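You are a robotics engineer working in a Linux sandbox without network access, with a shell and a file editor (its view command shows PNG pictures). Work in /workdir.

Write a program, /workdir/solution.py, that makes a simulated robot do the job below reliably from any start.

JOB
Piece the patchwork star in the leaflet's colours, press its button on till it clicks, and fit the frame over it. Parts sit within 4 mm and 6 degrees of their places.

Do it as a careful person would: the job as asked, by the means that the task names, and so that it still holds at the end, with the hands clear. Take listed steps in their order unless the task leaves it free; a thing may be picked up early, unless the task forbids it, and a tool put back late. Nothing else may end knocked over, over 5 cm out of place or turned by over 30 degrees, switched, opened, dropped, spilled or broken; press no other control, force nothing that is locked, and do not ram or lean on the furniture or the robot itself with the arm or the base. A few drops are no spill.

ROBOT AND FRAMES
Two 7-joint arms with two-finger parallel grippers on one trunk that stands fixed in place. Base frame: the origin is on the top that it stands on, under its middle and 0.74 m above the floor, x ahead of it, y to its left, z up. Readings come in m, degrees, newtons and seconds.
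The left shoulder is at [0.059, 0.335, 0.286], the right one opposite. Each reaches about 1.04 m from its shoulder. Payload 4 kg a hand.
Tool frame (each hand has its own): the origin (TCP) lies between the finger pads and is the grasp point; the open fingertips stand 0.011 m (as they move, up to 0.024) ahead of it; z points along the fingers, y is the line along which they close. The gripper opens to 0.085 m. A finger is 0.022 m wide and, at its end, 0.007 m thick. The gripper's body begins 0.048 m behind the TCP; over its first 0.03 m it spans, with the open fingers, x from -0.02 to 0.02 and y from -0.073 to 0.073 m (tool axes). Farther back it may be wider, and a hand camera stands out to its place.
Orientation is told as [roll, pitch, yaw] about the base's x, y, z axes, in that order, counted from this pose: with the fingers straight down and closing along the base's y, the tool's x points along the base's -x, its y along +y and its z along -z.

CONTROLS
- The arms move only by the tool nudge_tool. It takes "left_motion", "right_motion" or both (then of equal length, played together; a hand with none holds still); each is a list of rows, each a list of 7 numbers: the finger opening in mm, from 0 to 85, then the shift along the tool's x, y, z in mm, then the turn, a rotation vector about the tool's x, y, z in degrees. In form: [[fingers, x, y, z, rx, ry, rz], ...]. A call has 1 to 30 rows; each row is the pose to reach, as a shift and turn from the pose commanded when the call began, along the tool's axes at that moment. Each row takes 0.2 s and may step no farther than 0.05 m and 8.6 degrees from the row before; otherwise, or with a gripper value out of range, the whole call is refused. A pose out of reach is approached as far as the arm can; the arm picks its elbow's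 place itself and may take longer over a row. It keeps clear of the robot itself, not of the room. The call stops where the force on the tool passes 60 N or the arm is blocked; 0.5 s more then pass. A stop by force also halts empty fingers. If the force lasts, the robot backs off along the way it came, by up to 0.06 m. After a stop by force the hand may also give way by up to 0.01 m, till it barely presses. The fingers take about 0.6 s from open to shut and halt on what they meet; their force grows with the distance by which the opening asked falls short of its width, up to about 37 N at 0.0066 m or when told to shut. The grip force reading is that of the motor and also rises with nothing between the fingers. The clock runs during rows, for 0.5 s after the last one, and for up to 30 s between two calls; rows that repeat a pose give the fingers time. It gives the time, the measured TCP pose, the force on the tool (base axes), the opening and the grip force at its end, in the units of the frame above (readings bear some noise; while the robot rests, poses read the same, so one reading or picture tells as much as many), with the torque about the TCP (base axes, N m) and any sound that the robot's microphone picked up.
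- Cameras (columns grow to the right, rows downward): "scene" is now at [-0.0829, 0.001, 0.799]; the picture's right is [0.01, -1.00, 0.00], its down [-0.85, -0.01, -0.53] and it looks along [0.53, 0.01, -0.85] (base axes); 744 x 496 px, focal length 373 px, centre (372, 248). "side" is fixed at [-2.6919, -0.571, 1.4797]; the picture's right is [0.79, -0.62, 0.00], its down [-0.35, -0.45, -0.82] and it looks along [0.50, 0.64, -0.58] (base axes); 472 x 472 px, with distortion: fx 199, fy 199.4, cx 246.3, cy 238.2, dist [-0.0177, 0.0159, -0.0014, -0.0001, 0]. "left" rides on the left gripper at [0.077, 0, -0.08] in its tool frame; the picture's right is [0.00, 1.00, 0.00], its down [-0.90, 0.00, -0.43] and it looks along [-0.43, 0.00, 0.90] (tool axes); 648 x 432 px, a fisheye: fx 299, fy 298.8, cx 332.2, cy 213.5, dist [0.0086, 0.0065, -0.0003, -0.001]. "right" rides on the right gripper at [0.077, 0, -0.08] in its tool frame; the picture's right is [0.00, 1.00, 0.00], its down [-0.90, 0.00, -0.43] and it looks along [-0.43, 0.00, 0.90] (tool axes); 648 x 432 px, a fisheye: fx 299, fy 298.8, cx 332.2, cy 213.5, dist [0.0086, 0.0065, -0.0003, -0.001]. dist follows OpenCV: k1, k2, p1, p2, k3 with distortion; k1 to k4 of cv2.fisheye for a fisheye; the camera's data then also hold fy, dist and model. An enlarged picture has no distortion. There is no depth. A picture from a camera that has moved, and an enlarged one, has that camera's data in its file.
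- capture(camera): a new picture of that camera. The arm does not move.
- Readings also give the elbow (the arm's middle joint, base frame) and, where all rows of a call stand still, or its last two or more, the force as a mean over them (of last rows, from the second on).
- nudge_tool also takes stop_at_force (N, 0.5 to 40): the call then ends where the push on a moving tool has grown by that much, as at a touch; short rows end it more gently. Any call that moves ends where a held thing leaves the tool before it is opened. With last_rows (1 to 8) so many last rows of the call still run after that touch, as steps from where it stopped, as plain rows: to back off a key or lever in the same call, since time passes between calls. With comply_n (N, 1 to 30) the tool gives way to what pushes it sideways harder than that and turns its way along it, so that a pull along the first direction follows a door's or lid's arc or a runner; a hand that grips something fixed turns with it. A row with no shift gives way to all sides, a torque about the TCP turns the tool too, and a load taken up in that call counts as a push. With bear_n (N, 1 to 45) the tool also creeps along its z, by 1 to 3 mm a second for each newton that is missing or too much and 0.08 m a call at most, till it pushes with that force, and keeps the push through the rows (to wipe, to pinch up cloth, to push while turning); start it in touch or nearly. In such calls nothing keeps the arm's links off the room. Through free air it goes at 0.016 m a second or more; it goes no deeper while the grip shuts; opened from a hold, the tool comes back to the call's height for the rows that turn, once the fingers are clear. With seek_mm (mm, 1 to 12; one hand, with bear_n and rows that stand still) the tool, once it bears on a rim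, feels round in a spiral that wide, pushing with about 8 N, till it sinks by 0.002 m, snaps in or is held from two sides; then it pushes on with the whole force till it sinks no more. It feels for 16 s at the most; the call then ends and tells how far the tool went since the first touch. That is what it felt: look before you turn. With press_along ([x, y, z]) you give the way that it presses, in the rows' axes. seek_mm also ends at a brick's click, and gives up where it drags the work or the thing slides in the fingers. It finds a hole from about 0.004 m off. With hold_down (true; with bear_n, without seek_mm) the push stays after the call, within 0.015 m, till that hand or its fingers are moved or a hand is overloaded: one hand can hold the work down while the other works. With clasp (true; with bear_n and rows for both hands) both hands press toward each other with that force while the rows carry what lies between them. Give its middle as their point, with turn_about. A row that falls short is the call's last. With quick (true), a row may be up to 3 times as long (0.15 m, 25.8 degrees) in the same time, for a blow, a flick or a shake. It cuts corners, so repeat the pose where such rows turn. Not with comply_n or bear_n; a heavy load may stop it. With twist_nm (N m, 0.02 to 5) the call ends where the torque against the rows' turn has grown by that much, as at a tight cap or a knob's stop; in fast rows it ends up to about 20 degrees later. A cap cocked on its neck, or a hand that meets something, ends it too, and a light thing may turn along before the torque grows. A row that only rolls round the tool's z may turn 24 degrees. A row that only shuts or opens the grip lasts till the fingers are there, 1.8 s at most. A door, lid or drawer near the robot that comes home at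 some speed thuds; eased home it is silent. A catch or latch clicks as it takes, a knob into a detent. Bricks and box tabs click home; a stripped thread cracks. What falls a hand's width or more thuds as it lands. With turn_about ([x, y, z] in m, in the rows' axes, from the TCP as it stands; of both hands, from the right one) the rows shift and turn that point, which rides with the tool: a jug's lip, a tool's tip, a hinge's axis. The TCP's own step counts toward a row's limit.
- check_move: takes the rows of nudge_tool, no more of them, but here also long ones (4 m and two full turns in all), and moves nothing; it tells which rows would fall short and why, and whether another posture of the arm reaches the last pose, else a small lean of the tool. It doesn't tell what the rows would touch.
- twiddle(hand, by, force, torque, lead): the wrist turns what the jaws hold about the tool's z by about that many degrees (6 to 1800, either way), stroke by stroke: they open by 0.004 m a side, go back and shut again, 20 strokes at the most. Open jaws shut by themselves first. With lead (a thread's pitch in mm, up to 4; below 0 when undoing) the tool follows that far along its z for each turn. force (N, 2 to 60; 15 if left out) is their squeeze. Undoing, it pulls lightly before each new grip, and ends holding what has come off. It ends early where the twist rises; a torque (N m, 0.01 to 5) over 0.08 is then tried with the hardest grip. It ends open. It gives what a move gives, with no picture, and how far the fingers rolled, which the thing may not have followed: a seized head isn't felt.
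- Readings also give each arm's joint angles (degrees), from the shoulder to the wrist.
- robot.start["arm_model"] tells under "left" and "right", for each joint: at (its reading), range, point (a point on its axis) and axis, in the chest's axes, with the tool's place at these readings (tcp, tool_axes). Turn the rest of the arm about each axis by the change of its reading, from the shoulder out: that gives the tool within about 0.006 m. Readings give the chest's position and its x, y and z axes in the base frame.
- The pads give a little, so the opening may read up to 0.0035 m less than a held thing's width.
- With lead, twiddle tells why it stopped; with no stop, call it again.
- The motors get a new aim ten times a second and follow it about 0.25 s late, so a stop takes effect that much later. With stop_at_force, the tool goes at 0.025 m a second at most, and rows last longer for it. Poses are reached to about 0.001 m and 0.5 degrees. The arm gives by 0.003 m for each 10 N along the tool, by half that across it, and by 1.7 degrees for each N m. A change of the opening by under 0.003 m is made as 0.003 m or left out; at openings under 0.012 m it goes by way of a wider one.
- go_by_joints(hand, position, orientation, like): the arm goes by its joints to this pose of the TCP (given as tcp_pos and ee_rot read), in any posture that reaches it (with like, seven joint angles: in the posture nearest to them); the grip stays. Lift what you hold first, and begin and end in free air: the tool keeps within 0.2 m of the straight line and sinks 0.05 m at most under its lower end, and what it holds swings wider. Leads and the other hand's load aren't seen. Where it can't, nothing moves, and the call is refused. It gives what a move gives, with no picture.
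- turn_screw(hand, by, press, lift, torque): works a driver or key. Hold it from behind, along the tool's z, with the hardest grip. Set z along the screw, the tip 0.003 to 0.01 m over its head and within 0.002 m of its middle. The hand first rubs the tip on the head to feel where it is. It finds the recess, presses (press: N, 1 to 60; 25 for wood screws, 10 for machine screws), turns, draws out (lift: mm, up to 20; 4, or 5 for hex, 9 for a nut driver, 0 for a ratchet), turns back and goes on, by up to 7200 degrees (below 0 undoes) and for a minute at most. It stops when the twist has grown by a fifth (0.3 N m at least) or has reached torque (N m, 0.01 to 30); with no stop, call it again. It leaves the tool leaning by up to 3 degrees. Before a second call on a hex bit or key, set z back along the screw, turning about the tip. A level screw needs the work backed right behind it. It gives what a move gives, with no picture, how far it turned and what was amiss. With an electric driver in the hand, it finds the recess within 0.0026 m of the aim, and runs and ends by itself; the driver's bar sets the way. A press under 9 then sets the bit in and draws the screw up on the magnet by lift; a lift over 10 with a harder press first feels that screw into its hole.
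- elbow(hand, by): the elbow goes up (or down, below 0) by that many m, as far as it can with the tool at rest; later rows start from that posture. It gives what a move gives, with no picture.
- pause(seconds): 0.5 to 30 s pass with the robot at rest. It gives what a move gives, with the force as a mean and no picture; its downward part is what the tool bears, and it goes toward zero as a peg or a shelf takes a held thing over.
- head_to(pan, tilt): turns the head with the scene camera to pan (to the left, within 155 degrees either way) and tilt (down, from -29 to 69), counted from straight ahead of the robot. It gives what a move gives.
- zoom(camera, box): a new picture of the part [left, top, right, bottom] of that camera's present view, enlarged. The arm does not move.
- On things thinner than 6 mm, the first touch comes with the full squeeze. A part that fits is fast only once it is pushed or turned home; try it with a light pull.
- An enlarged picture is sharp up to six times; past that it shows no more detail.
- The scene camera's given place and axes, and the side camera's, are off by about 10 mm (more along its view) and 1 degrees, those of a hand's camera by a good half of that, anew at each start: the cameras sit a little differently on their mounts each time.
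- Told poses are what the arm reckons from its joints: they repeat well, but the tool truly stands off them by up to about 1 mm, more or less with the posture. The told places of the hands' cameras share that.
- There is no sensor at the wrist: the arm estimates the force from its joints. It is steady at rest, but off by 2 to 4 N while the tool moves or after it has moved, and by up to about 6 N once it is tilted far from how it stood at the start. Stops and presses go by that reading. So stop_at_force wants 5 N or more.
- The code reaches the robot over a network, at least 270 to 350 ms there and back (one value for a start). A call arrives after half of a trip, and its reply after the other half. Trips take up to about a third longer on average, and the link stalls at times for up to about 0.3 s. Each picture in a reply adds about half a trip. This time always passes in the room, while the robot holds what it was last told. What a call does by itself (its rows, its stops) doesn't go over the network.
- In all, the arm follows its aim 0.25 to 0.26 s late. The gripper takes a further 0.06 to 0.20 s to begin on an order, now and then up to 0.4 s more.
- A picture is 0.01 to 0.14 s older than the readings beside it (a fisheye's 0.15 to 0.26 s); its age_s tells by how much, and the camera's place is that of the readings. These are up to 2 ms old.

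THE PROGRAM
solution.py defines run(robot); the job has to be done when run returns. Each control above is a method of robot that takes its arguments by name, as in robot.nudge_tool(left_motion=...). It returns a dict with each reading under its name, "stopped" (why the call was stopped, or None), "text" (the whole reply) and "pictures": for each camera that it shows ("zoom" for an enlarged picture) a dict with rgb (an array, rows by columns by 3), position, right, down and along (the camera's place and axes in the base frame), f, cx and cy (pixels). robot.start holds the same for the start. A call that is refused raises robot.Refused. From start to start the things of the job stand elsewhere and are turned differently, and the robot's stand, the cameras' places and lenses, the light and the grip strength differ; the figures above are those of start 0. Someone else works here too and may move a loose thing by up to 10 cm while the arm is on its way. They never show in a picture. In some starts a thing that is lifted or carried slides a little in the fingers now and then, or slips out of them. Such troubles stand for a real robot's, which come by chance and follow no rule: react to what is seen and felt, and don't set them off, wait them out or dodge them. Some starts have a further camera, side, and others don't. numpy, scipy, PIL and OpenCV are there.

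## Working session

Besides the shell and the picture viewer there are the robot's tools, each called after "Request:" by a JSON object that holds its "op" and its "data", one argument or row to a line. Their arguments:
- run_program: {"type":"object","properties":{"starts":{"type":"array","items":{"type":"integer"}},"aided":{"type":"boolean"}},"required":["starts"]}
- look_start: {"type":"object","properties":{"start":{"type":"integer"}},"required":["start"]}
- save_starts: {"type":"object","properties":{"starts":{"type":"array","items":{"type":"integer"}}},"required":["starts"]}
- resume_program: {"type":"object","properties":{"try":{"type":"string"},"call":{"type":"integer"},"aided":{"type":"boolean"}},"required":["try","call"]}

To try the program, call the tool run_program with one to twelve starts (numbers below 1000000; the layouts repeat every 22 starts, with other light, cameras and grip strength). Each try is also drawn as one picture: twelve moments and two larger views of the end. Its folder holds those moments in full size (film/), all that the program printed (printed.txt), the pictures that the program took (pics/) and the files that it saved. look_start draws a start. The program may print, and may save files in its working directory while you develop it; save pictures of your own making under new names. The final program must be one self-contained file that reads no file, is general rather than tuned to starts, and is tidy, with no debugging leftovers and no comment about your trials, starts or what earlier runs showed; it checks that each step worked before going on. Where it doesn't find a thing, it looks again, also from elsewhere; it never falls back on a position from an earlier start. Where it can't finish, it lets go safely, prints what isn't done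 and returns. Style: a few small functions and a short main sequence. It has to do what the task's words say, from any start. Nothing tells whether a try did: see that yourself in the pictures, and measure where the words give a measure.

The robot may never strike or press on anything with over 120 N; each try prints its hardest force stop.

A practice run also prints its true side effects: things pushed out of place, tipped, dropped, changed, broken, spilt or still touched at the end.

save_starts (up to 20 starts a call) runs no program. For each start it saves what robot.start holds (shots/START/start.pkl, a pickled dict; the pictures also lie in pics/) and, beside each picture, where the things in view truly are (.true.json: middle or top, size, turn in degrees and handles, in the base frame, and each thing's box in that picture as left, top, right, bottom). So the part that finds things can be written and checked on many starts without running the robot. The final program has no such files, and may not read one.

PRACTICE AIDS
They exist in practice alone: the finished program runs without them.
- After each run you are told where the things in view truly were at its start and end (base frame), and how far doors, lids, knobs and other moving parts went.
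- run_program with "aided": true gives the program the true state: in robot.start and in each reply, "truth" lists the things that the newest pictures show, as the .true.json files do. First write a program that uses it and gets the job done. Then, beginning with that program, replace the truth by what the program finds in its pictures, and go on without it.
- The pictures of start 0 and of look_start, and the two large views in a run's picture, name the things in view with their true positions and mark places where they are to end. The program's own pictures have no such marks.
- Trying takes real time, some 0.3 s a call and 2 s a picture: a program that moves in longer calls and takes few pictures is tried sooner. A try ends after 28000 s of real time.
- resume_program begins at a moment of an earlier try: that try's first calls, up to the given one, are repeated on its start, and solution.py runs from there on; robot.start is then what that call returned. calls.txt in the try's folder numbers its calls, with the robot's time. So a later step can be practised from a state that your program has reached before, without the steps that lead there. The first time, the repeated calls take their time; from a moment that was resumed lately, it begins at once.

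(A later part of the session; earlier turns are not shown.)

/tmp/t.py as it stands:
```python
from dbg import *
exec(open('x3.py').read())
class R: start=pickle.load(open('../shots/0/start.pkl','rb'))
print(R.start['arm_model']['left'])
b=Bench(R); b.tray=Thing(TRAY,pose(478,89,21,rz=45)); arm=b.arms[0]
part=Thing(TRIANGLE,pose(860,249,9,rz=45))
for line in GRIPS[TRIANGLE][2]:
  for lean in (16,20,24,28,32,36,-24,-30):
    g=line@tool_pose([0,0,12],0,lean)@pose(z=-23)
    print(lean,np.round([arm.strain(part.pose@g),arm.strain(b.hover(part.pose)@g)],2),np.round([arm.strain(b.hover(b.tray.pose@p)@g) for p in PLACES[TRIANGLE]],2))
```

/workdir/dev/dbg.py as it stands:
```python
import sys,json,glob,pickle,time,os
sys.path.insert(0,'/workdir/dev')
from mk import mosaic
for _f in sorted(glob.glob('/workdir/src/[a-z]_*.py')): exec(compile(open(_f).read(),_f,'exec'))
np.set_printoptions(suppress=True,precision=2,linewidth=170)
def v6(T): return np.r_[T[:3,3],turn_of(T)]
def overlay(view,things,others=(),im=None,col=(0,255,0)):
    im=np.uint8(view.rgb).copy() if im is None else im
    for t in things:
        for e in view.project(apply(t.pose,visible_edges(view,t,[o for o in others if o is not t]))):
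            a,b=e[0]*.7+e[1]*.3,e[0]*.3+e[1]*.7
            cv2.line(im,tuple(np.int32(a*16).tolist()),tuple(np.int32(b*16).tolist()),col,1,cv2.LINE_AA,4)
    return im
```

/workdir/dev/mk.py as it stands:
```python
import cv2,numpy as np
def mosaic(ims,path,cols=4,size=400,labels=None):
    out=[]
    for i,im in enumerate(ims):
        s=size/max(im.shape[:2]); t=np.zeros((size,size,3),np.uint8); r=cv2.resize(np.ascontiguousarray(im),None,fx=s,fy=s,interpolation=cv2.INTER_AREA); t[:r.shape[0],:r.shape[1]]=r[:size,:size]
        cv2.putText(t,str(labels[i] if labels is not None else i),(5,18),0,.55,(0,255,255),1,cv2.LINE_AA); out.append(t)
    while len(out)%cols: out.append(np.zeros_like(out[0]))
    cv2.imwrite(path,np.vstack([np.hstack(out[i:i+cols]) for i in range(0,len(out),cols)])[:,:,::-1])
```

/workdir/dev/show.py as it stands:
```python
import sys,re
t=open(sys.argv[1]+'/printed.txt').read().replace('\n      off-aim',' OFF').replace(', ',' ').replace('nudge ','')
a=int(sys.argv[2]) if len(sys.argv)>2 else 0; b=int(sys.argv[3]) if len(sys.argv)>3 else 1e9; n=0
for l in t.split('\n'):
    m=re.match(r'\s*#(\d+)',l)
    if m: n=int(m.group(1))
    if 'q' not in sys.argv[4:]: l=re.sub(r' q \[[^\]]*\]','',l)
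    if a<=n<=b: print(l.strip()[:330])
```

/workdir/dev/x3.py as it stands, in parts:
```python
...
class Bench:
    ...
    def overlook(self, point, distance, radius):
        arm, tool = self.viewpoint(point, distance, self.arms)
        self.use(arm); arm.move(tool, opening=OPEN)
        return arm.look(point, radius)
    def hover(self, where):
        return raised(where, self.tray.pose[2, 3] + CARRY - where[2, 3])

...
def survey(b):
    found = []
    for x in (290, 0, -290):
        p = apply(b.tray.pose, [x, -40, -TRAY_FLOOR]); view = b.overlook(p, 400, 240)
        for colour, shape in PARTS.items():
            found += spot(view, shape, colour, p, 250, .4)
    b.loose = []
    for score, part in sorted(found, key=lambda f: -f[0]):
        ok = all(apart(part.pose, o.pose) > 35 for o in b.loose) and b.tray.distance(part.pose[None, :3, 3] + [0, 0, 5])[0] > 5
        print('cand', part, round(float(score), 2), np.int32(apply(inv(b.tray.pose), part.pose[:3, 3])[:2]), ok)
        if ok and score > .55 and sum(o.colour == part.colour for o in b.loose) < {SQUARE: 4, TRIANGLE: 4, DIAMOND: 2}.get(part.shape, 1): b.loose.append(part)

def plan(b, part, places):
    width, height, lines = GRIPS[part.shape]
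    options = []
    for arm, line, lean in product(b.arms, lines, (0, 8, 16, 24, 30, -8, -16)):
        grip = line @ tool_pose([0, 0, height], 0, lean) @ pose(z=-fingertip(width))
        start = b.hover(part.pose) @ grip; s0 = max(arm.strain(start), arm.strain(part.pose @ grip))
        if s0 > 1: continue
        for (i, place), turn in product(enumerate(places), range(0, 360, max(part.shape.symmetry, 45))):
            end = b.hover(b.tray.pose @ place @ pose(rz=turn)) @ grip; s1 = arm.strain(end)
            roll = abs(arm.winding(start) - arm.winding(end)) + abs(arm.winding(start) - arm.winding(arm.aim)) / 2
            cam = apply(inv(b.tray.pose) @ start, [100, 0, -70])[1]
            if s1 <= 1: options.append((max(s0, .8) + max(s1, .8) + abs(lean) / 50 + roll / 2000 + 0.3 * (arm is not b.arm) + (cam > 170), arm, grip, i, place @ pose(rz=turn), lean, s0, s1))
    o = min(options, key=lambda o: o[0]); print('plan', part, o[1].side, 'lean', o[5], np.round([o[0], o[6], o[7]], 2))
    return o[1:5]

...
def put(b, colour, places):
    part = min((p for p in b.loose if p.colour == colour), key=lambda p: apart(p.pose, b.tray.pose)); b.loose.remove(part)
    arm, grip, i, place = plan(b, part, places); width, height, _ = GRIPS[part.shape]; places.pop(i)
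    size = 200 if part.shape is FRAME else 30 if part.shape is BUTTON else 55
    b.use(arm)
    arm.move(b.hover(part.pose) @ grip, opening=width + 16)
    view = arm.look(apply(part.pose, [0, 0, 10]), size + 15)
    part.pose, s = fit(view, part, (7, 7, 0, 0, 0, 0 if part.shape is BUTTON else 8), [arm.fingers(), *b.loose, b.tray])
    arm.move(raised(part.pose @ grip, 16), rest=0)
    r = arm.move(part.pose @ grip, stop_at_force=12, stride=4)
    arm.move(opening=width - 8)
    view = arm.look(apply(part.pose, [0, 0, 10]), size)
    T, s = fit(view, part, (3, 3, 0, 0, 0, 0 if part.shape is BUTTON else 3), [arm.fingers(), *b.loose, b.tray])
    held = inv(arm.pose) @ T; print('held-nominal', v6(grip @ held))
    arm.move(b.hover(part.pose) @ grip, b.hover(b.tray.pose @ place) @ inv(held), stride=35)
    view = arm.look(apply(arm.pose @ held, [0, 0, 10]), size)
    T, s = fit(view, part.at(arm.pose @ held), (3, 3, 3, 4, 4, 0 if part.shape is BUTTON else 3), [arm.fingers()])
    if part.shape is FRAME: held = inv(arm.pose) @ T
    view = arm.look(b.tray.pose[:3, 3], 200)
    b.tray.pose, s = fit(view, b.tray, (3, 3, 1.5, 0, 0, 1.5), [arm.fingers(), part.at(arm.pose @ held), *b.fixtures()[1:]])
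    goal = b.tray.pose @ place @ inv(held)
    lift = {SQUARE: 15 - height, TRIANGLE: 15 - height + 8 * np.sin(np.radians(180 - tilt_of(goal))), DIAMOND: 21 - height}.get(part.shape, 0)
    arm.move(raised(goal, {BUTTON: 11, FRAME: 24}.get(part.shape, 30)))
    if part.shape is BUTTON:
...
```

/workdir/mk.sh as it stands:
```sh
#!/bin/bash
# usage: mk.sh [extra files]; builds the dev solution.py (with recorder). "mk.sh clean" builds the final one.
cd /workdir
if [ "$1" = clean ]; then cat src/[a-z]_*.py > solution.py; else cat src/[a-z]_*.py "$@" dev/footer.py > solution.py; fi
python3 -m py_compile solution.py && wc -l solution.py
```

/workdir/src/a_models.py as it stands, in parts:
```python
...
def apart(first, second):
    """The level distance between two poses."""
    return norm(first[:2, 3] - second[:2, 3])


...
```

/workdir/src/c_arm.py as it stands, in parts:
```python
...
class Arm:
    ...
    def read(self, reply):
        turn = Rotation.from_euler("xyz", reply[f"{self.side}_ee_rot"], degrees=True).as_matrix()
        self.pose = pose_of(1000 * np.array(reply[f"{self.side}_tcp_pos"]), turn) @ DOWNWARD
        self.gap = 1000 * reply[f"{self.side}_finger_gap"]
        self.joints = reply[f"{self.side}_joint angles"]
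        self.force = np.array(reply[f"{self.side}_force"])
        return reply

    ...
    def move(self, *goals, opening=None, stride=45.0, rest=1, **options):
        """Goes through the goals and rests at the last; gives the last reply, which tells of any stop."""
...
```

```bash
cd /workdir; echo $PYTHONPATH; cat > py <<'E'
#!/bin/bash
cd /workdir/dev; OMP_NUM_THREADS=1 PYTHONPATH=$PYTHONPATH:/workdir/dev python3 "$@"
E
chmod +x py; ./py /tmp/t.py
```

```text
{'at': [-10.62, 13.22, -37.94, 93.75, 8.29, 75.82, 151.29], 'range': [[-175.0, 175.0], [-126.0, 126.0], [-175.0, 175.0], [2.0, 145.0], [-175.0, 175.0], [-117.0, 117.0], [-175.0, 175.0]], 'point': [[0.06, 0.33, -0.1283], [0.059, 0.3353, 0.0], [0.1051, 0.3504, 0.2048], [0.1496, 0.3536, 0.4105], [0.3242, 0.2512, 0.3606], [0.4143, 0.2018, 0.3348], [0.4144, 0.2014, 0.1673]], 'axis': [[0.0, 0.0, -1.0], [-0.1842, 0.9829, 0.0], [0.2249, 0.0421, 0.9735], [0.443, 0.8854, -0.1407], [0.8513, -0.4646, -0.2438], [0.4789, 0.8779, -0.0008], [0.0007, -0.0013, -1.0]], 'slides': [False, False, False, False, False, False, False], 'tcp': [0.4145, 0.2012, 0.0253], 'tool_axes': [[-1.0, -0.0018, -0.0007], [-0.0018, 1.0, -0.0013], [0.0007, -0.0013, -1.0]]}
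16 [inf inf] [0.85 0.67 1.1  0.75]
20 [inf inf] [0.97 0.72 1.1  0.77]
24 [0.96 0.98] [1.05 0.77 1.1  0.79]
28 [0.9  0.91] [1.08 0.81 1.1  0.8 ]
32 [0.84 0.86] [1.52 0.85 1.1  0.81]
36 [0.8  0.81] [1.79 0.88 1.1  0.82]
-24 [inf inf] [0.71 0.39 1.28 0.44]
-30 [inf inf] [0.81 0.41 2.18 0.5 ]
16 [inf inf] [1.02 0.82 0.99 0.62]
20 [inf inf] [1.03 0.84 1.14 0.66]
24 [inf inf] [1.03 0.86 1.28 0.69]
28 [inf inf] [1.03 0.88 2.04 0.72]
32 [inf inf] [1.03 0.9  2.23 0.75]
36 [inf inf] [1.03 0.91  inf 0.78]
-24 [0.96 0.98] [1.05 0.51 0.63 0.6 ]
-30 [0.87 0.88] [1.31 0.59 0.72 0.63]
```

```bash
cd /workdir; python3 - <<'E'
p='dev/x3.py'; s=open(p).read()
s=s.replace("key=lambda p: apart(p.pose, b.tray.pose)); b.loose","key=lambda p: apart(p.pose, b.tray.pose) * (-1 if colour == 'pink' else 1)); b.loose")
s=s.replace("(0, 8, 16, 24, 30, -8, -16)","(0, 8, 16, 24, 30, -8, -16, -24)")
s=s.replace("""    arm.move(b.hover(part.pose) @ grip, b.hover(b.tray.pose @ place) @ inv(held), stride=35)
""","""    r = arm.move(b.hover(part.pose) @ grip, b.hover(b.tray.pose @ place) @ inv(held), stride=35)
    if r['stopped']:
        print('SLIP', part); p = (arm.pose @ held)[:3, 3] * [1, 1, 0] + [0, 0, 20]; b.overlook(p, 300, 120); return
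""")
s=s.replace("        print('cand', part,","        if score > .62: print('cand', part,")
open(p,'w').write(s)
E
./mk.sh dev/x3.py
```

```text
638 solution.py
```

Request:
{"op": "run_program", "data": {
  "starts": [1,2,3,4,5,6]
}}

```text
start 1: the program ran to its end; ended at 440 s after 307 calls; force stops 0; side effects: none; picture: runs/010_start1/film.png
truly, at the start (base frame, m): cream square patch middle [0.127, -0.12, 0.019], turned 45.0 degrees; cream square patch middle [0.184, -0.064, 0.019], turned 45.0 degrees; cream square patch middle [0.24, -0.007, 0.019], turned 45.0 degrees; cream square patch middle [0.297, 0.049, 0.019], turned 45.0 degrees; pink triangle patch middle [0.715, 0.104, 0.019], turned 45.0 degrees; pink triangle patch middle [0.763, 0.152, 0.019], turned 45.0 degrees; pink triangle patch middle [0.811, 0.2, 0.019], turned 45.0 degrees; pink triangle patch middle [0.859, 0.248, 0.019], turned 45.0 degrees; red diamond patch middle [0.35, -0.227, 0.019], turned 135.0 degrees; blue diamond patch middle [0.209, -0.187, 0.019], turned 135.0 degrees; orange diamond patch middle [0.361, -0.035, 0.019], turned 135.0 degrees; green diamond patch middle [0.401, -0.176, 0.019], turned 135.0 degrees; red diamond patch middle [0.31, -0.086, 0.019], turned 135.0 degrees; blue diamond patch middle [0.452, -0.125, 0.019], turned 135.0 degrees; orange diamond patch middle [0.299, -0.278, 0.019], turned 135.0 degrees; green diamond patch middle [0.26, -0.136, 0.019], turned 135.0 degrees
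truly, at the end (base frame, m): cream square patch middle [0.569, 0.083, 0.039], turned 135.0 degrees; cream square patch middle [0.481, 0.17, 0.031], turned 137.0 degrees; cream square patch middle [0.394, 0.086, 0.031], turned 43.0 degrees; cream square patch middle [0.487, -0.005, 0.04], turned 46.0 degrees; pink triangle patch middle [0.43, 0.038, 0.031], turned -135.0 degrees; pink triangle patch middle [0.428, 0.136, 0.031], turned 135.0 degrees; pink triangle patch middle [0.534, 0.129, 0.031], turned 45.0 degrees; pink triangle patch middle [0.585, -0.021, 0.021], turned 127.0 degrees; red diamond patch middle [0.46, 0.036, 0.031], turned -105.0 degrees; blue diamond patch middle [0.507, 0.037, 0.042], turned 148.0 degrees; orange diamond patch middle [0.432, 0.108, 0.04], turned 159.0 degrees; green diamond patch middle [0.432, 0.069, 0.04], turned -155.0 degrees; red diamond patch middle [0.504, 0.135, 0.038], turned -114.0 degrees; blue diamond patch middle [0.46, 0.132, 0.031], turned 116.0 degrees; orange diamond patch middle [0.511, 0.06, 0.038], turned 152.0 degrees; green diamond patch middle [0.509, 0.092, 0.041], turned 137.0 degrees
                                                                                                                                                                                                                                                                                                                                                                                                                                                                                                                                                                                                                                                                                                                                                                                                                                                                                                                                                                                                                                                                                                                                                                                                                                                                           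                                                                                                                                                                                                                                                                                                                                                                                                                                                                                                                                                                                                                                                                                                                                                                                                                                                                                                                                                                                                                                                                                                                                                                                                                                                                                                                     end

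start 2: the program ran to its end; ended at 481 s after 317 calls; force stops 0; side effects: none; picture: runs/010_start2/film.png
truly, at the start (base frame, m): cream square patch middle [0.425, -0.345, 0.019], turned 90.0 degrees; cream square patch middle [0.425, -0.265, 0.019], turned 90.0 degrees; cream square patch middle [0.425, -0.185, 0.019], turned 90.0 degrees; cream square patch middle [0.425, -0.105, 0.019], turned 90.0 degrees; pink triangle patch middle [0.682, 0.229, 0.019], turned 90.0 degrees; pink triangle patch middle [0.682, 0.297, 0.019], turned 90.0 degrees; pink triangle patch middle [0.682, 0.365, 0.019], turned 90.0 degrees; pink triangle patch middle [0.682, 0.433, 0.019], turned 90.0 degrees; red diamond patch middle [0.658, -0.263, 0.019], turned 180.0 degrees; blue diamond patch middle [0.53, -0.335, 0.019], turned 180.0 degrees; orange diamond patch middle [0.53, -0.119, 0.019], turned 180.0 degrees; green diamond patch middle [0.658, -0.191, 0.019], turned 180.0 degrees; red diamond patch middle [0.53, -0.191, 0.019], turned 180.0 degrees; blue diamond patch middle [0.658, -0.119, 0.019], turned 180.0 degrees; orange diamond patch middle [0.658, -0.335, 0.019], turned 180.0 degrees; green diamond patch middle [0.53, -0.263, 0.019], turned 180.0 degrees
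truly, at the end (base frame, m): cream square patch middle [0.584, 0.11, 0.031], turned 90.0 degrees; cream square patch middle [0.466, 0.11, 0.031], turned 90.0 degrees; cream square patch middle [0.586, -0.011, 0.031], turned 90.0 degrees; cream square patch middle [0.465, -0.01, 0.031], turned 89.0 degrees; pink triangle patch middle [0.526, -0.017, 0.031], turned -90.0 degrees; pink triangle patch middle [0.459, 0.048, 0.031], turned 179.0 degrees; pink triangle patch middle [0.593, 0.05, 0.031], turned -1.0 degrees; pink triangle patch middle [0.526, 0.118, 0.031], turned 89.0 degrees; red diamond patch middle [0.658, -0.263, 0.019], turned 180.0 degrees; blue diamond patch middle [0.53, -0.335, 0.019], turned 180.0 degrees; orange diamond patch middle [0.53, -0.119, 0.019], turned 180.0 degrees; green diamond patch middle [0.658, -0.191, 0.019], turned 180.0 degrees; red diamond patch middle [0.509, 0.092, 0.031], turned -69.0 degrees; blue diamond patch middle [0.658, -0.119, 0.019], turned 180.0 degrees; orange diamond patch middle [0.658, -0.335, 0.019], turned 180.0 degrees; green diamond patch middle [0.53, -0.263, 0.019], turned 180.0 degrees
                                                                                                                                                                                                                                                                                                                                                                                                                                                                                                                                                                                                                                                                                                                                                                                                                                                                                                                                                                                                                                                                                                                                                                                                                                                                         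                                                                                                                                                                                                                                                                                                                                                                                                                                                                                                                                                                                                                                                                                                                                                                                                                                                                                                                                                                                                                                                                                                                                                                                                                                                                                                                       end

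start 3: the program ran to its end; ended at 451 s after 304 calls; force stops 0; side effects: none; picture: runs/010_start3/film.png
truly, at the start (base frame, m): cream square patch middle [0.127, -0.12, 0.019], turned 45.0 degrees; cream square patch middle [0.184, -0.064, 0.019], turned 45.0 degrees; cream square patch middle [0.24, -0.007, 0.019], turned 45.0 degrees; cream square patch middle [0.297, 0.049, 0.019], turned 45.0 degrees; pink triangle patch middle [0.715, 0.104, 0.019], turned 45.0 degrees; pink triangle patch middle [0.763, 0.152, 0.019], turned 45.0 degrees; pink triangle patch middle [0.811, 0.2, 0.019], turned 45.0 degrees; pink triangle patch middle [0.859, 0.248, 0.019], turned 45.0 degrees; red diamond patch middle [0.35, -0.227, 0.019], turned 135.0 degrees; blue diamond patch middle [0.209, -0.187, 0.019], turned 135.0 degrees; orange diamond patch middle [0.361, -0.035, 0.019], turned 135.0 degrees; green diamond patch middle [0.401, -0.176, 0.019], turned 135.0 degrees; red diamond patch middle [0.31, -0.086, 0.019], turned 135.0 degrees; blue diamond patch middle [0.452, -0.125, 0.019], turned 135.0 degrees; orange diamond patch middle [0.299, -0.278, 0.019], turned 135.0 degrees; green diamond patch middle [0.26, -0.136, 0.019], turned 135.0 degrees
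truly, at the end (base frame, m): cream square patch middle [0.568, 0.109, 0.031], turned 135.0 degrees; cream square patch middle [0.482, 0.189, 0.031], turned 134.0 degrees; cream square patch middle [0.401, 0.106, 0.031], turned 46.0 degrees; cream square patch middle [0.31, 0.023, 0.019], turned 47.0 degrees; pink triangle patch middle [0.436, 0.15, 0.031], turned 134.0 degrees; pink triangle patch middle [0.438, 0.057, 0.031], turned -137.0 degrees; pink triangle patch middle [0.529, 0.149, 0.031], turned 46.0 degrees; pink triangle patch middle [0.53, 0.062, 0.031], turned -51.0 degrees; red diamond patch middle [0.35, -0.227, 0.019], turned 135.0 degrees; blue diamond patch middle [0.209, -0.187, 0.019], turned 135.0 degrees; orange diamond patch middle [0.363, -0.038, 0.019], turned 137.0 degrees; green diamond patch middle [0.401, -0.176, 0.019], turned 135.0 degrees; red diamond patch middle [0.318, -0.082, 0.019], turned 122.0 degrees; blue diamond patch middle [0.452, -0.125, 0.019], turned 135.0 degrees; orange diamond patch middle [0.299, -0.278, 0.019], turned 135.0 degrees; green diamond patch middle [0.26, -0.137, 0.019], turned 135.0 degrees
                                                                                                                                                                                                                                                                                                                                                                                                                                                                                                                                                                                                                                                                                                                                                                                                                                                                                                                                                                                                                                                                                                                                                                                                                                                                     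                                                                                                                                                                                                                                                                                                                                                                                                                                                                                                                                                                                                                                                                                                                                                                                                                                                                                                                                                                                                                                                                                                                                                                                                                                                                                                                           end

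start 4: the program ran to its end; ended at 42 s after 26 calls; force stops 0; side effects: none; picture: runs/010_start4/film.png
truly, at the start (base frame, m): cream square patch middle [0.127, -0.12, 0.019], turned 45.0 degrees; cream square patch middle [0.184, -0.064, 0.019], turned 45.0 degrees; cream square patch middle [0.24, -0.007, 0.019], turned 45.0 degrees; cream square patch middle [0.297, 0.049, 0.019], turned 45.0 degrees; pink triangle patch middle [0.715, 0.104, 0.019], turned 45.0 degrees; pink triangle patch middle [0.763, 0.152, 0.019], turned 45.0 degrees; pink triangle patch middle [0.811, 0.2, 0.019], turned 45.0 degrees; pink triangle patch middle [0.859, 0.248, 0.019], turned 45.0 degrees; red diamond patch middle [0.35, -0.227, 0.019], turned 135.0 degrees; blue diamond patch middle [0.209, -0.187, 0.019], turned 135.0 degrees; orange diamond patch middle [0.361, -0.035, 0.019], turned 135.0 degrees; green diamond patch middle [0.401, -0.176, 0.019], turned 135.0 degrees; red diamond patch middle [0.31, -0.086, 0.019], turned 135.0 degrees; blue diamond patch middle [0.452, -0.125, 0.019], turned 135.0 degrees; orange diamond patch middle [0.299, -0.278, 0.019], turned 135.0 degrees; green diamond patch middle [0.26, -0.136, 0.019], turned 135.0 degrees
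truly, at the end (base frame, m): cream square patch middle [0.127, -0.12, 0.019], turned 45.0 degrees; cream square patch middle [0.184, -0.064, 0.019], turned 45.0 degrees; cream square patch middle [0.24, -0.007, 0.019], turned 45.0 degrees; cream square patch middle [0.297, 0.049, 0.019], turned 45.0 degrees; pink triangle patch middle [0.715, 0.104, 0.019], turned 45.0 degrees; pink triangle patch middle [0.763, 0.152, 0.019], turned 45.0 degrees; pink triangle patch middle [0.811, 0.2, 0.019], turned 45.0 degrees; pink triangle patch middle [0.859, 0.248, 0.019], turned 45.0 degrees; red diamond patch middle [0.35, -0.227, 0.019], turned 135.0 degrees; blue diamond patch middle [0.209, -0.187, 0.019], turned 135.0 degrees; orange diamond patch middle [0.361, -0.035, 0.019], turned 135.0 degrees; green diamond patch middle [0.401, -0.176, 0.019], turned 135.0 degrees; red diamond patch middle [0.31, -0.086, 0.019], turned 135.0 degrees; blue diamond patch middle [0.452, -0.125, 0.019], turned 135.0 degrees; orange diamond patch middle [0.299, -0.278, 0.019], turned 135.0 degrees; green diamond patch middle [0.26, -0.136, 0.019], turned 135.0 degrees
                                                                                                                                                                                                                                                                                                                                                                                                                                                                                                                                                                                                                                                                                                                                                                                                                                                                                                                                                                                                                                                                                                                                                                                                                                                                          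                                                                                                                                                                                                                                                                                                                                                                                                                                                                                                                                                                                                                                                                                                                                                                                                                                                                                                                                                                                                                                                                                                                                                                                                                                                                                                                      end

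start 5: the program ran to its end; ended at 440 s after 306 calls; force stops 0; side effects: none; picture: runs/010_start5/film.png
truly, at the start (base frame, m): cream square patch middle [0.127, -0.12, 0.019], turned 45.0 degrees; cream square patch middle [0.184, -0.064, 0.019], turned 45.0 degrees; cream square patch middle [0.24, -0.007, 0.019], turned 45.0 degrees; cream square patch middle [0.297, 0.049, 0.019], turned 45.0 degrees; pink triangle patch middle [0.715, 0.104, 0.019], turned 45.0 degrees; pink triangle patch middle [0.763, 0.152, 0.019], turned 45.0 degrees; pink triangle patch middle [0.811, 0.2, 0.019], turned 45.0 degrees; pink triangle patch middle [0.859, 0.248, 0.019], turned 45.0 degrees; red diamond patch middle [0.35, -0.227, 0.019], turned 135.0 degrees; blue diamond patch middle [0.209, -0.187, 0.019], turned 135.0 degrees; orange diamond patch middle [0.361, -0.035, 0.019], turned 135.0 degrees; green diamond patch middle [0.401, -0.176, 0.019], turned 135.0 degrees; red diamond patch middle [0.31, -0.086, 0.019], turned 135.0 degrees; blue diamond patch middle [0.452, -0.125, 0.019], turned 135.0 degrees; orange diamond patch middle [0.299, -0.278, 0.019], turned 135.0 degrees; green diamond patch middle [0.26, -0.136, 0.019], turned 135.0 degrees
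truly, at the end (base frame, m): cream square patch middle [0.554, 0.111, 0.031], turned 130.0 degrees; cream square patch middle [0.479, 0.199, 0.031], turned 130.0 degrees; cream square patch middle [0.394, 0.127, 0.031], turned 40.0 degrees; cream square patch middle [0.297, 0.049, 0.019], turned 45.0 degrees; pink triangle patch middle [0.418, 0.079, 0.031], turned -138.0 degrees; pink triangle patch middle [0.52, 0.159, 0.031], turned 34.0 degrees; pink triangle patch middle [0.43, 0.169, 0.037], turned 128.0 degrees; pink triangle patch middle [0.509, 0.067, 0.031], turned -50.0 degrees; red diamond patch middle [0.35, -0.227, 0.019], turned 135.0 degrees; blue diamond patch middle [0.209, -0.187, 0.019], turned 135.0 degrees; orange diamond patch middle [0.366, -0.029, 0.019], turned 135.0 degrees; green diamond patch middle [0.401, -0.176, 0.019], turned 135.0 degrees; red diamond patch middle [0.312, -0.083, 0.019], turned 136.0 degrees; blue diamond patch middle [0.452, -0.125, 0.019], turned 135.0 degrees; orange diamond patch middle [0.299, -0.278, 0.019], turned 135.0 degrees; green diamond patch middle [0.26, -0.136, 0.019], turned 135.0 degrees
                                                                                                                                                                                                                                                                                                                                                                                                                                                                                                                                                                                                                                                                                                                                                                                                                                                                                                                                                                                                                                                                                                                                                                                                                                                                    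                                                                                                                                                                                                                                                                                                                                                                                                                                                                                                                                                                                                                                                                                                                                                                                                                                                                                                                                                                                                                                                                                                                                                                                                                                                                                                                            end

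start 6: the program ran to its end; ended at 41 s after 26 calls; force stops 0; side effects: none; picture: runs/010_start6/film.png
truly, at the start (base frame, m): cream square patch middle [0.127, -0.12, 0.019], turned 45.0 degrees; cream square patch middle [0.184, -0.064, 0.019], turned 45.0 degrees; cream square patch middle [0.24, -0.007, 0.019], turned 45.0 degrees; cream square patch middle [0.297, 0.049, 0.019], turned 45.0 degrees; pink triangle patch middle [0.715, 0.104, 0.019], turned 45.0 degrees; pink triangle patch middle [0.763, 0.152, 0.019], turned 45.0 degrees; pink triangle patch middle [0.811, 0.2, 0.019], turned 45.0 degrees; pink triangle patch middle [0.859, 0.248, 0.019], turned 45.0 degrees; red diamond patch middle [0.35, -0.227, 0.019], turned 135.0 degrees; blue diamond patch middle [0.209, -0.187, 0.019], turned 135.0 degrees; orange diamond patch middle [0.361, -0.035, 0.019], turned 135.0 degrees; green diamond patch middle [0.401, -0.176, 0.019], turned 135.0 degrees; red diamond patch middle [0.31, -0.086, 0.019], turned 135.0 degrees; blue diamond patch middle [0.452, -0.125, 0.019], turned 135.0 degrees; orange diamond patch middle [0.299, -0.278, 0.019], turned 135.0 degrees; green diamond patch middle [0.26, -0.136, 0.019], turned 135.0 degrees
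truly, at the end (base frame, m): cream square patch middle [0.127, -0.12, 0.019], turned 45.0 degrees; cream square patch middle [0.184, -0.064, 0.019], turned 45.0 degrees; cream square patch middle [0.24, -0.007, 0.019], turned 45.0 degrees; cream square patch middle [0.297, 0.049, 0.019], turned 45.0 degrees; pink triangle patch middle [0.715, 0.104, 0.019], turned 45.0 degrees; pink triangle patch middle [0.763, 0.152, 0.019], turned 45.0 degrees; pink triangle patch middle [0.811, 0.2, 0.019], turned 45.0 degrees; pink triangle patch middle [0.859, 0.248, 0.019], turned 45.0 degrees; red diamond patch middle [0.35, -0.227, 0.019], turned 135.0 degrees; blue diamond patch middle [0.209, -0.187, 0.019], turned 135.0 degrees; orange diamond patch middle [0.361, -0.035, 0.019], turned 135.0 degrees; green diamond patch middle [0.401, -0.176, 0.019], turned 135.0 degrees; red diamond patch middle [0.31, -0.086, 0.019], turned 135.0 degrees; blue diamond patch middle [0.452, -0.125, 0.019], turned 135.0 degrees; orange diamond patch middle [0.299, -0.278, 0.019], turned 135.0 degrees; green diamond patch middle [0.26, -0.136, 0.019], turned 135.0 degrees
                                                                                                                                                                                                                                                                                                                                                                                                                                                                                                                                                                                                                                                                                                                                                                                                                                                                                                                                                                                                                                                                                                                                                                                                                                                                          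                                                                                                                                                                                                                                                                                                                                                                                                                                                                                                                                                                                                                                                                                                                                                                                                                                                                                                                                                                                                                                                                                                                                                                                                                                                                                                                      end
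```

```bash
cd /workdir; for s in 1 2 3 4 5 6; do echo == $s; python3 dev/show.py runs/010_start$s | grep "SLIP\|Error\|^real\|stopped\|STAR\|click\|thud" | sed 's/F \[.*gap//; s/; the commanded.*//; s/the force on the tool changed by as much as was asked/FORCE/; s/stopped in //; s/(left hand)//' | cut -c1-140 | head -12; tail -2 runs/010_start$s/printed.txt | head -1; done; ls -la runs/010_start1
```

```text
== 1
STAR ['red' 'blue' 'orange' 'green' 'red' 'blue' 'orange' 'green']
#37 t61.7 l n11 g41 [485.4 -6.8 69.2] [0.0 0.5 135.4]  49.3 row 11 : FORCE
#82 t123.9 l n10 g41 [570.7 79.9 69.7] [0.2 -0.2 -134.7]  49.3 row 9 : FORCE
#97 t145.8 l n9 g26 [536.5 41.2 68.4] [0.1 -23.7 -135.2]  34.3 row 9 : FORCE
#158 t234.8 l n9 g27 [498.4 129.0 77.4] [-0.3 0.0 -135.1]  34.3 row 8 : FORCE
#188 t274.0 l n9 g27 [435.0 106.3 75.9] [-0.5 -0.1 134.6]  34.3 row 8 : FORCE
#203 t294.2 l n9 g27 [435.3 70.0 77.7] [-0.3 0.2 179.7]  34.3 row 8 : FORCE
#233 t338.4 l n9 g27 [500.7 42.8 89.5] [0.1 0.8 135.2]  34.3 row 5 : FORCE
#248 t359.1 l n9 g27 [521.5 67.4 86.7] [0.0 -0.2 134.9]  34.3 row 5 : FORCE
#263 t380.0 l n9 g27 [523.1 104.4 83.9] [-0.2 -1.0 179.8]  34.3 row 7 : FORCE
#301 t432.5 l n10 g20 [410.0 154.3 82.1] [0.6 0.9 -135.1]  27.5 row 8 : FORCE
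real 827 cpu 25
real 827 cpu 25
== 2
STAR ['red' 'blue' 'orange' 'green' 'red' 'blue' 'orange' 'green']
real 636 cpu 24
real 636 cpu 24
== 3
STAR ['red' 'blue' 'orange' 'green' 'red' 'blue' 'orange' 'green']
#26 t44.1 l n6 g65 [418.4 168.4 53.3] [0.0 0.3 134.5]  62.0 row 5 : FORCE
#93 t143.4 l n9 g26 [530.7 48.7 60.3] [0.0 -23.4 -135.9]  34.5 row 9 : FORCE
#162 t243.7 l n6 g51 [483.0 -39.6 54.8] [-0.3 -0.1 171.5]  50.8 row 5 : FORCE
#169 t252.1 l n9 g27 [470.7 -74.2 52.8] [-0.2 0.2 166.3]  26.8 row 8 : FORCE
#192 t284.5 l n6 g51 [426.6 -16.4 55.8] [0.1 0.1 127.1]  50.8 row 6 : FORCE
#199 t292.5 l n9 g27 [423.1 -32.8 38.8] [0.2 0.2 125.5]  26.8 row 8 : FORCE
#229 t337.3 l n9 g27 [335.3 391.4 90.8] [-0.4 0.1 175.1]  26.0 row 6 : FORCE
#245 t364.3 l n9 g27 [353.4 637.9 78.8] [0.1 -0.3 -174.1]  26.4 row 8 : FORCE
#268 t398.3 l n6 g40 [638.7 112.0 43.3] [0.2 0.0 -171.6]  40.4 row 6 : FORCE
#298 t442.6 l n10 g20 [401.0 153.3 80.7] [0.7 -0.2 -134.9]  27.6 row 6 : FORCE
real 680 cpu 25
real 680 cpu 25
== 4
STAR None
TypeError: 'NoneType' object is not iterable
real 67 cpu 13
real 67 cpu 13
== 5
STAR ['red' 'blue' 'orange' 'green' 'red' 'blue' 'orange' 'green']
#26 t43.4 l n6 g65 [418.5 169.0 53.5] [0.0 0.4 133.8]  61.6 row 5 : FORCE
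#108 t166.2 l n10 g26 [417.4 137.6 66.4] [-0.6 15.7 -136.1]  34.4 row 8 : FORCE
#123 t187.4 l n10 g26 [519.4 144.1 71.7] [-0.5 8.7 133.4]  34.4 row 10 : FORCE
#163 t247.2 l n6 g51 [519.8 -22.5 55.9] [-0.1 -0.1 169.4]  50.9 row 5 : FORCE
#178 t264.1 l n6 g51 [483.9 -66.7 48.5] [-0.9 0.3 162.2]  50.9 row 4 : FORCE
#185 t271.6 l n9 g27 [458.7 -60.1 57.6] [-1.4 0.3 150.3]  25.9 row 4 : FORCE
#193 t281.8 l n6 g51 [466.8 -42.4 55.4] [-0.4 -0.1 168.1]  51.2 row 6 : FORCE
#200 t288.8 l n9 g27 [463.0 -61.0 52.5] [-0.2 0.0 164.8]  25.9 row 5 : FORCE
#247 t356.3 l n9 g27 [235.3 207.4 109.4] [-0.4 0.3 -140.6]  26.9 row 3 : FORCE
real 663 cpu 25
real 663 cpu 25
== 6
STAR None
TypeError: 'NoneType' object is not iterable
real 65 cpu 13
real 65 cpu 13
total 68488
drwxr-xr-x  4 agent agent     4096 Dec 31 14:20 .
drwxr-xr-x 16 agent agent     4096 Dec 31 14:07 ..
-rw-r--r--  1 agent agent     6134 Jan  1  1970 calls.txt
drwxr-xr-x  2 agent agent     4096 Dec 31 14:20 film
-rw-r--r--  1 agent agent  1737493 Jan  1  1970 film.png
-rw-r--r--  1 agent agent 68261240 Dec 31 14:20 log.pkl
drwxr-xr-x  2 agent agent    12288 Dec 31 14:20 pics
-rw-r--r--  1 agent agent    52239 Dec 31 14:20 printed.txt
-rw-r--r--  1 agent agent    34587 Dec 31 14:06 solution.py
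```

```bash
cd /workdir; python3 dev/show.py runs/010_start1 0 41 | grep "fit\|mount\|held\|cand cream" | cut -c1-130; for s in 2 3 5 4 6; do echo == $s;  python3 dev/show.py runs/010_start$s 0 24 | grep "mount\|cand cream" | cut -c1-100; done;  python3 dev/show.py runs/010_start2 158 172 | cut -c1-150
```

```text
#1 fit  fingers s=0.82 [477.3 257.3 253.7] yaw 179.8 tilt 179.7 d [1.5 0.6 4.0 -0.2 -0.0 0.2]
mount left [-1.57 -0.53 -4.07] [ 0.02 -0.11 -0.22]
#2 fit  fingers s=0.87 [490.8 -334.0 265.2] yaw -179.7 tilt 179.4 d [7.5 1.8 -6.8 0.2 -0.4 -0.3]
mount right [-7.94 -1.64  6.4 ] [0.36 0.03 0.38]
#9 fit  fingers s=0.84 [489.4 -229.7 260.7] yaw -110.2 tilt 177.1 d [0.0 0.0 0.0 0.0 -0.0 0.0]
mount [-8.   -1.7   6.32] [0.39 0.05 0.35]
#10 fit wooden tray s=0.44 [487.8 67.8 27.9] yaw 135.1 tilt 0.0 d [7.1 1.8 7.9 0.0 0.0 0.1]
#10 fit wooden tray s=0.48 [509.3 56.1 22.1] yaw -134.9 tilt 0.0 d [4.0 7.2 2.1 0.0 0.0 0.1]
#10 fit wooden tray s=0.39 [508.0 69.5 15.0] yaw -44.5 tilt 0.0 d [6.1 -4.7 -5.0 0.0 0.0 0.5]
#10 fit wooden tray s=0.48 [490.3 75.2 21.9] yaw 45.1 tilt 0.0 d [-4.0 1.3 1.9 0.0 0.0 0.1]
#14 fit  fingers s=0.84 [487.3 -228.6 259.6] yaw -109.1 tilt 177.2 d [0.0 0.0 -0.0 0.0 0.0 0.0]
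mount [-8.   -1.72  6.34] [0.38 0.06 0.35]
#15 fit wooden tray s=0.44 [487.7 67.8 27.9] yaw 135.1 tilt 0.0 d [6.6 1.3 5.9 0.0 0.0 0.1]
#15 fit wooden tray s=0.49 [509.3 56.2 22.1] yaw -134.9 tilt 0.0 d [3.5 7.6 0.0 0.0 0.0 0.1]
#15 fit wooden tray s=0.39 [495.7 75.6 28.1] yaw -45.0 tilt 0.0 d [-6.5 -8.7 6.1 0.0 0.0 -0.0]
#15 fit wooden tray s=0.49 [486.3 79.3 21.9] yaw 45.1 tilt 0.0 d [-3.4 6.5 -0.1 0.0 0.0 0.1]
cand cream square 0.97 [-155  110] True
cand cream square 0.94 [-314  110] True
cand cream square 0.94 [-233  110] True
cand cream square 0.93 [-392  110] True
cand cream square 0.88 [-151  110] False
cand cream square 0.62 [-54 -42] False
#28 fit cream square s=0.77 [297.1 49.0 9.9] yaw 44.9 tilt 0.0 d [0.4 2.1 0.0 0.0 0.0 -0.1]
#32 fit cream square s=0.56 [296.5 48.6 9.9] yaw 44.7 tilt 0.0 d [-0.7 0.2 0.0 0.0 0.0 -0.2]
held-nominal [0.2 0.9 -0.3 0.1 -0.0 -0.4]
#34 fit cream square s=0.75 [485.8 -6.2 62.0] yaw 45.5 tilt 0.9 d [-0.5 0.4 -0.2 1.0 0.2 0.4]
#35 fit wooden tray s=0.44 [484.9 79.7 22.8] yaw 44.8 tilt 0.0 d [-0.7 1.2 0.8 0.0 0.0 -0.3]
#41 fit cream square s=0.39 [485.4 -7.1 21.1] yaw 44.8 tilt 0.5 d [-0.5 -1.6 -1.6 -0.3 -0.4 -0.1]
== 2
mount left [-2.01  2.23  3.83] [-0.06  0.37  0.22]
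mount right [ 1.59 -1.66 -2.93] [0.29 0.06 0.22]
mount [ 1.61 -1.66 -2.92] [0.28 0.04 0.19]
mount [ 1.61 -1.72 -2.89] [0.26 0.06 0.17]
== 3
mount left [ 4.26  1.83 -3.36] [0.47 0.24 0.03]
mount right [-3.39  0.92 11.3 ] [ 0.31  0.48 -0.57]
mount [ 3.85  2.   -3.64] [0.78 0.15 0.04]
mount [ 3.67  3.1  -3.69] [ 0.86 -0.28  0.25]
cand cream square 0.97 [-155   95] True
cand cream square 0.97 [-153   96] False
cand cream square 0.95 [-313   95] True
cand cream square 0.94 [-234   95] True
cand cream square 0.85 [-394   94] True
== 5
mount left [-4.31  0.29  0.1 ] [ 0.33  0.75 -0.17]
mount right [ 3.44  0.2  11.95] [ 0.24 -0.27 -0.05]
mount [-4.8   1.29 -0.17] [0.7  0.31 0.04]
mount [-4.84  1.6  -0.2 ] [0.74 0.18 0.1 ]
cand cream square 0.96 [-154   97] True
cand cream square 0.95 [-393   95] True
cand cream square 0.95 [-235   96] True
cand cream square 0.95 [-313   95] True
cand cream square 0.95 [-154   97] False
cand cream square 0.64 [  8 206] True
== 4
mount left [  4.94  -0.4  -10.1 ] [0.15 0.14 0.03]
mount right [-0.24  6.37 -0.2 ] [0.28 0.12 0.11]
mount [-0.4   6.07 -0.44] [0.42 0.23 0.04]
mount [-0.44  6.15 -0.47] [0.45 0.2  0.06]
== 6
mount left [ 7.74 -0.28 -5.3 ] [ 0.6  -0.2  -0.24]
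mount right [-0.93  1.01  3.56] [ 0.35 -0.18 -0.26]
mount [-0.91  0.89  3.6 ] [ 0.32 -0.13 -0.31]
mount [-0.9   0.87  3.61] [ 0.32 -0.12 -0.31]
#158 t254.0 l n9 g27 [508.5 94.3 67.0] [0.1 -0.5 90.1] F [1.4 -1.2 2.0] gap 34.6 OFF [0.6 0.6 0.3] [0.2 0.1 0.1]
err [-0.6 -0.6 -0.3 -0.1 -0.2 -0.1]
#160 t256.1 l n2 g43 [508.4 94.4 67.1] [0.1 -0.5 90.1] F [1.5 -1.1 2.2] gap 43.2 OFF [0.5 0.7 0.4] [0.2 0.1 0.1]
#161 t257.3 l n2 g55 [508.8 93.9 98.2] [0.1 -0.5 90.1] F [1.8 1.8 2.2] gap 54.4 OFF [0.9 0.2 0.5] [0.2 0.1 0.1]
#162 fit red diamond s=0.79 [509.3 91.5 20.2] yaw 110.3 tilt 0.5 d [-1.4 -0.9 -1.9 -0.5 0.2 -1.9]
plan blue diamond right lean 0 [1.92 0.74 0.58]
#163 t261.8 l n14 g55 [434.5 473.5 369.9] [0.0 0.3 138.5] F [1.8 -1.3 4.7] gap 54.4 OFF [-0.2 1.4 -0.1] [-0.2 -0.2 0.2]
#164 t265.1 r n13 g85 [462.9 -178.0 310.5] [-0.5 13.0 67.5] F [-0.1 -0.2 -1.0] gap 85.1 OFF [-0.6 -227.9 40.5] [-2.6 -2.4 -112.2]
#165 t266.2 elbow r n1 g0 [462.9 -177.4 311.4] [-1.0 13.0 67.3] F [-0.2 -0.3 -0.6] gap 85.1
#166 t268.7 r n8 g51 [230.3 -302.7 147.2] [-1.9 2.6 45.4] F [0.2 -1.1 -1.0] gap 51.2 OFF [-427.7 -182.3 49.9] [-2.6 -2.8 -112.0]
#167 fit blue diamond s=0.24 [660.4 -117.6 8.5] yaw 1.8 tilt 0.0 d [2.4 2.8 0.0 0.0 0.0 1.8]
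#168 t272.0 r n1 g51 [231.8 -305.1 128.1] [-1.6 2.9 46.3] F [-0.1 0.6 -0.4] gap 51.2 OFF [-428.6 -187.5 68.5] [-2.9 -2.6 -112.9]
#169 t273.2 r n6 g51 [233.1 -305.1 124.8] [-1.6 2.9 46.3] F [0.0 0.6 -0.8] gap 51.2 OFF [-427.3 -187.5 81.2] [-2.9 -2.6 -112.9]
#170 t274.7 r n2 g27 [233.1 -305.2 124.8] [-1.6 2.9 46.3] F [0.0 0.5 -0.9] gap 25.9 OFF [-427.3 -187.6 81.2] [-2.9 -2.6 -112.9]
#171 fit blue diamond s=0.00 [660.4 -117.6 8.5] yaw 1.8 tilt 0.0 d [0.0 0.0 0.0 0.0 0.0 -0.0]
held-nominal [-335.3 330.4 -65.5 2.9 2.6 112.9]
#172 t278.3 r n21 g27 [354.7 -154.7 191.9] [1.3 3.3 109.1] F [-0.1 0.5 -1.1] gap 25.9
```

```bash
cd /workdir; cat >> dev/dbg.py <<'E'
def load(run):
    start,log=pickle.load(open(glob.glob(f'/workdir/runs/{run}')[0]+'/log.pkl','rb')); return start,[None]+log
def pic(log,n):
    p=dict(next(iter(log[n][2]['pictures'].values()))); p['rgb']=cv2.imdecode(p['rgb'],1); return p
E
cat > /tmp/t.py <<'E'
from dbg import *
s,L=load('010_start2')
for n in (164,165): print(L[n][2]['text'][-900:].split('right_tcp_pos')[-1],[k for k in L[n][2]]); print(L[n][2]['text'][:200])
E
./py /tmp/t.py; python3 dev/show.py runs/010_start3 3 26 q | grep " n[0-9]* g" | sed 's/F \[[^]]*\]//' | cut -c1-170;  python3 dev/show.py runs/010_start2 3 164 q | grep " r n[0-9]* g" | grep -v " n[12] g\| n6 g\|n1[01] g" | sed 's/F \[[^]]*\]//' | cut -c1-170 | tail -9
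```

```text
: [0.4629, -0.178, 0.3105]
right_ee_rot: [-0.5, 13.0, 67.5]
right_force: [-0.1, -0.2, -1.0]
right_moment: [0.0, 0.15, 0.04]
right_finger_gap: 0.0851
right_grasp_force: 0.1
right_joint angles: [-10.0, 55.3, -97.1, 75.3, 56.7, 117.1, 175.7]
right_elbow: [0.395, -0.402, 0.5309]
right hand out of reach, approached as far as the arm can: row 12 (row 12: joint 6, 7 at its end (1 is at the shoulder); short by 0.006 m and 1.0 degrees)
right joints allow a turn about the tool's z of: [360.0, 0.0]
chest position: [-0.0, 0.0, 0.2857]
chest axes: [[1.0, 0.0, 0.0], [0.0, 1.0, 0.0], [0.0, 0.0, 1.0]]
head pan, tilt: [1.8, 51.9] ['stopped', 'text', 'time', 'left_tcp_pos', 'left_ee_rot', 'left_force', 'left_moment', 'left_finger_gap', 'left_grasp_force', 'left_joint angles', 'left_elbow', 'right_tcp_pos', 'right_ee_rot', 'right_force', 'right_moment', 'right_finger_gap', 'right_grasp_force', 'right_joint angles', 'right_elbow', 'right hand out of reach, approached as far as the arm can', "right joints allow a turn about the tool's z of", 'chest position', 'chest axes', 'head pan, tilt', 'pictures']
time: 265.1
left_tcp_pos: [0.4346, 0.4727, 0.37]
left_ee_rot: [-0.1, 0.3, 138.4]
left_force: [1.8, -1.4, 4.7]
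left_moment: [0.27, 0.24, 0.07]
left_finger_gap: 0.0544
left_grasp_force: 0.1
left_joint a
: [0.4629, -0.1774, 0.3114]
right_ee_rot: [-1.0, 13.0, 67.3]
right_force: [-0.2, -0.3, -0.6]
right_moment: [0.06, 0.06, -0.05]
right_finger_gap: 0.0851
right_grasp_force: 0.0
right_joint angles: [-9.9, 55.0, -97.0, 75.4, 56.9, 117.0, 175.5]
right_elbow: [0.3941, -0.4009, 0.5321]
right hand out of reach, approached as far as the arm can: row 1
chest position: [-0.0, 0.0, 0.2857]
chest axes: [[1.0, 0.0, 0.0], [0.0, 1.0, 0.0], [0.0, 0.0, 1.0]]
head pan, tilt: [1.8, 51.9] ['stopped', 'text', 'time', 'left_tcp_pos', 'left_ee_rot', 'left_force', 'left_moment', 'left_finger_gap', 'left_grasp_force', 'left_joint angles', 'left_elbow', 'right_tcp_pos', 'right_ee_rot', 'right_force', 'right_moment', 'right_finger_gap', 'right_grasp_force', 'right_joint angles', 'right_elbow', 'right hand out of reach, approached as far as the arm can', 'chest position', 'chest axes', 'head pan, tilt', 'pictures']
time: 266.2
left_tcp_pos: [0.4346, 0.4728, 0.3699]
left_ee_rot: [-0.1, 0.3, 138.4]
left_force: [1.8, -1.3, 4.7]
left_moment: [0.27, 0.24, 0.07]
left_finger_gap: 0.0544
left_grasp_force: 0.1
left_joint
#3 t4.6 r n21 g85 [486.5 -361.8 281.3] [0.2 -0.2 -62.5]  gap 85.2 q [38 66 121 91 -62 117 -175]
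#4 t5.6 r n20 g85 [486.6 -363.4 281.3] [0.2 0.0 -63.0]  gap 85.2 q [37 66 121 91 -62 117 -175] OFF [48.0 108.0 -88.7] [0.2 -0.0 -103.0]
#5 t10.3 l n19 g85 [450.3 131.9 267.6] [-0.1 10.1 134.9]  gap 85.2 q [13 14 -13 99 0 57 18] OFF [0.1 0.1 -0.2] [-0.0 -0.1 -0.1]
#6 t11.4 elbow l n1 g0 [450.3 132.0 267.5] [-0.1 10.1 134.8]  gap 85.2 q [13 14 -13 99 0 57 18]
#7 t12.6 l n2 g85 [450.3 132.0 267.5] [-0.1 10.1 134.8]  gap 85.2 q [13 14 -13 99 0 57 18] OFF [0.1 0.2 -0.3] [-0.0 -0.1 -0.2]
#11 t16.8 l n2 g85 [434.1 132.0 269.7] [-0.1 10.1 134.8]  gap 85.2 q [14 11 -13 101 0 57 18] OFF [-0.1 -0.0 0.4] [-0.0 -0.1 -0.1]
#15 t21.6 l n5 g85 [507.3 144.9 241.2] [0.0 -19.9 134.5]  gap 85.2 q [22 41 -8 61 11 96 15] OFF [-0.3 0.0 -0.0] [-0.1 -0.1 -0.0]
#17 t24.5 l n7 g85 [670.2 308.3 317.6] [0.0 10.2 134.4]  gap 85.2 q [-7 38 -12 51 0 83 43] OFF [-0.1 0.8 0.5] [-0.1 -0.1 -0.1]
#19 t30.1 l n8 g85 [462.6 103.7 316.9] [0.0 10.1 134.6]  gap 85.2 q [13 15 -17 88 2 67 14] OFF [-0.9 -0.5 -0.2] [-0.1 -0.1 0.1]
#21 t35.0 l n8 g85 [376.6 19.3 317.7] [0.0 10.1 134.6]  gap 85.2 q [26 12 -21 91 5 66 -4] OFF [120.0 118.4 0.6] [-0.1 -0.1 0.1]
#23 t40.7 l n8 g65 [420.7 166.1 94.3] [0.0 -0.1 135.1]  gap 65.3 q [14 30 -14 112 11 38 9] OFF [120.1 118.4 -0.0] [0.1 0.1 0.1]
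#25 t42.3 l n1 g65 [418.1 169.3 58.6] [0.0 -0.1 134.6]  gap 65.3 q [15 34 -12 115 13 31 8] OFF [120.0 117.5 0.3] [0.1 0.1 0.2]
#26 t44.1 l n6 g65 [418.4 168.4 53.3] [0.0 0.3 134.5]  gap 62.0 q [15 34 -12 115 13 30 8] stopped in row 5 (left hand): the force on the tool changed by as much as was as
#4 t8.0 r n21 g85 [486.3 -208.4 307.2] [-0.1 2.4 67.9]  gap 85.1 q [-19 63 -113 80 65 117 175]
#5 t9.0 r n14 g85 [486.4 -207.5 306.2] [-0.2 2.5 68.2]  gap 85.1 q [-19 63 -113 80 65 117 175] OFF [-67.6 -213.6 38.4] [-2.3 -10.3 157.9]
#11 t15.7 r n21 g85 [485.8 -207.3 306.0] [-0.4 2.4 68.6]  gap 85.1 q [-19 63 -113 81 65 117 175]
#12 t16.8 r n13 g85 [484.2 -207.4 305.1] [-0.9 2.2 69.1]  gap 85.1 q [-19 64 -114 82 65 117 175] OFF [21.6 -257.3 37.3] [8.1 4.3 -110.6]
#16 t21.5 r n5 g85 [508.8 -242.1 285.1] [-0.7 -17.0 68.8]  gap 85.1 q [-28 80 -135 93 77 117 175] OFF [4.3 -352.2 44.6] [-2.5 -2.6 -111.4]
#18 t26.3 r n16 g85 [-5.0 44.4 402.4] [-3.3 0.9 3.8]  gap 85.1 q [54 24 -71 74 20 99 62] OFF [-437.4 515.3 32.4] [-2.9 -2.8 -111.4]
#164 t265.1 r n13 g85 [462.9 -178.0 310.5] [-0.5 13.0 67.5]  gap 85.1 q [-10 55 -97 75 56 117 175] OFF [-0.6 -227.9 40.5] [-2.6 -2.4 -112.2]
```

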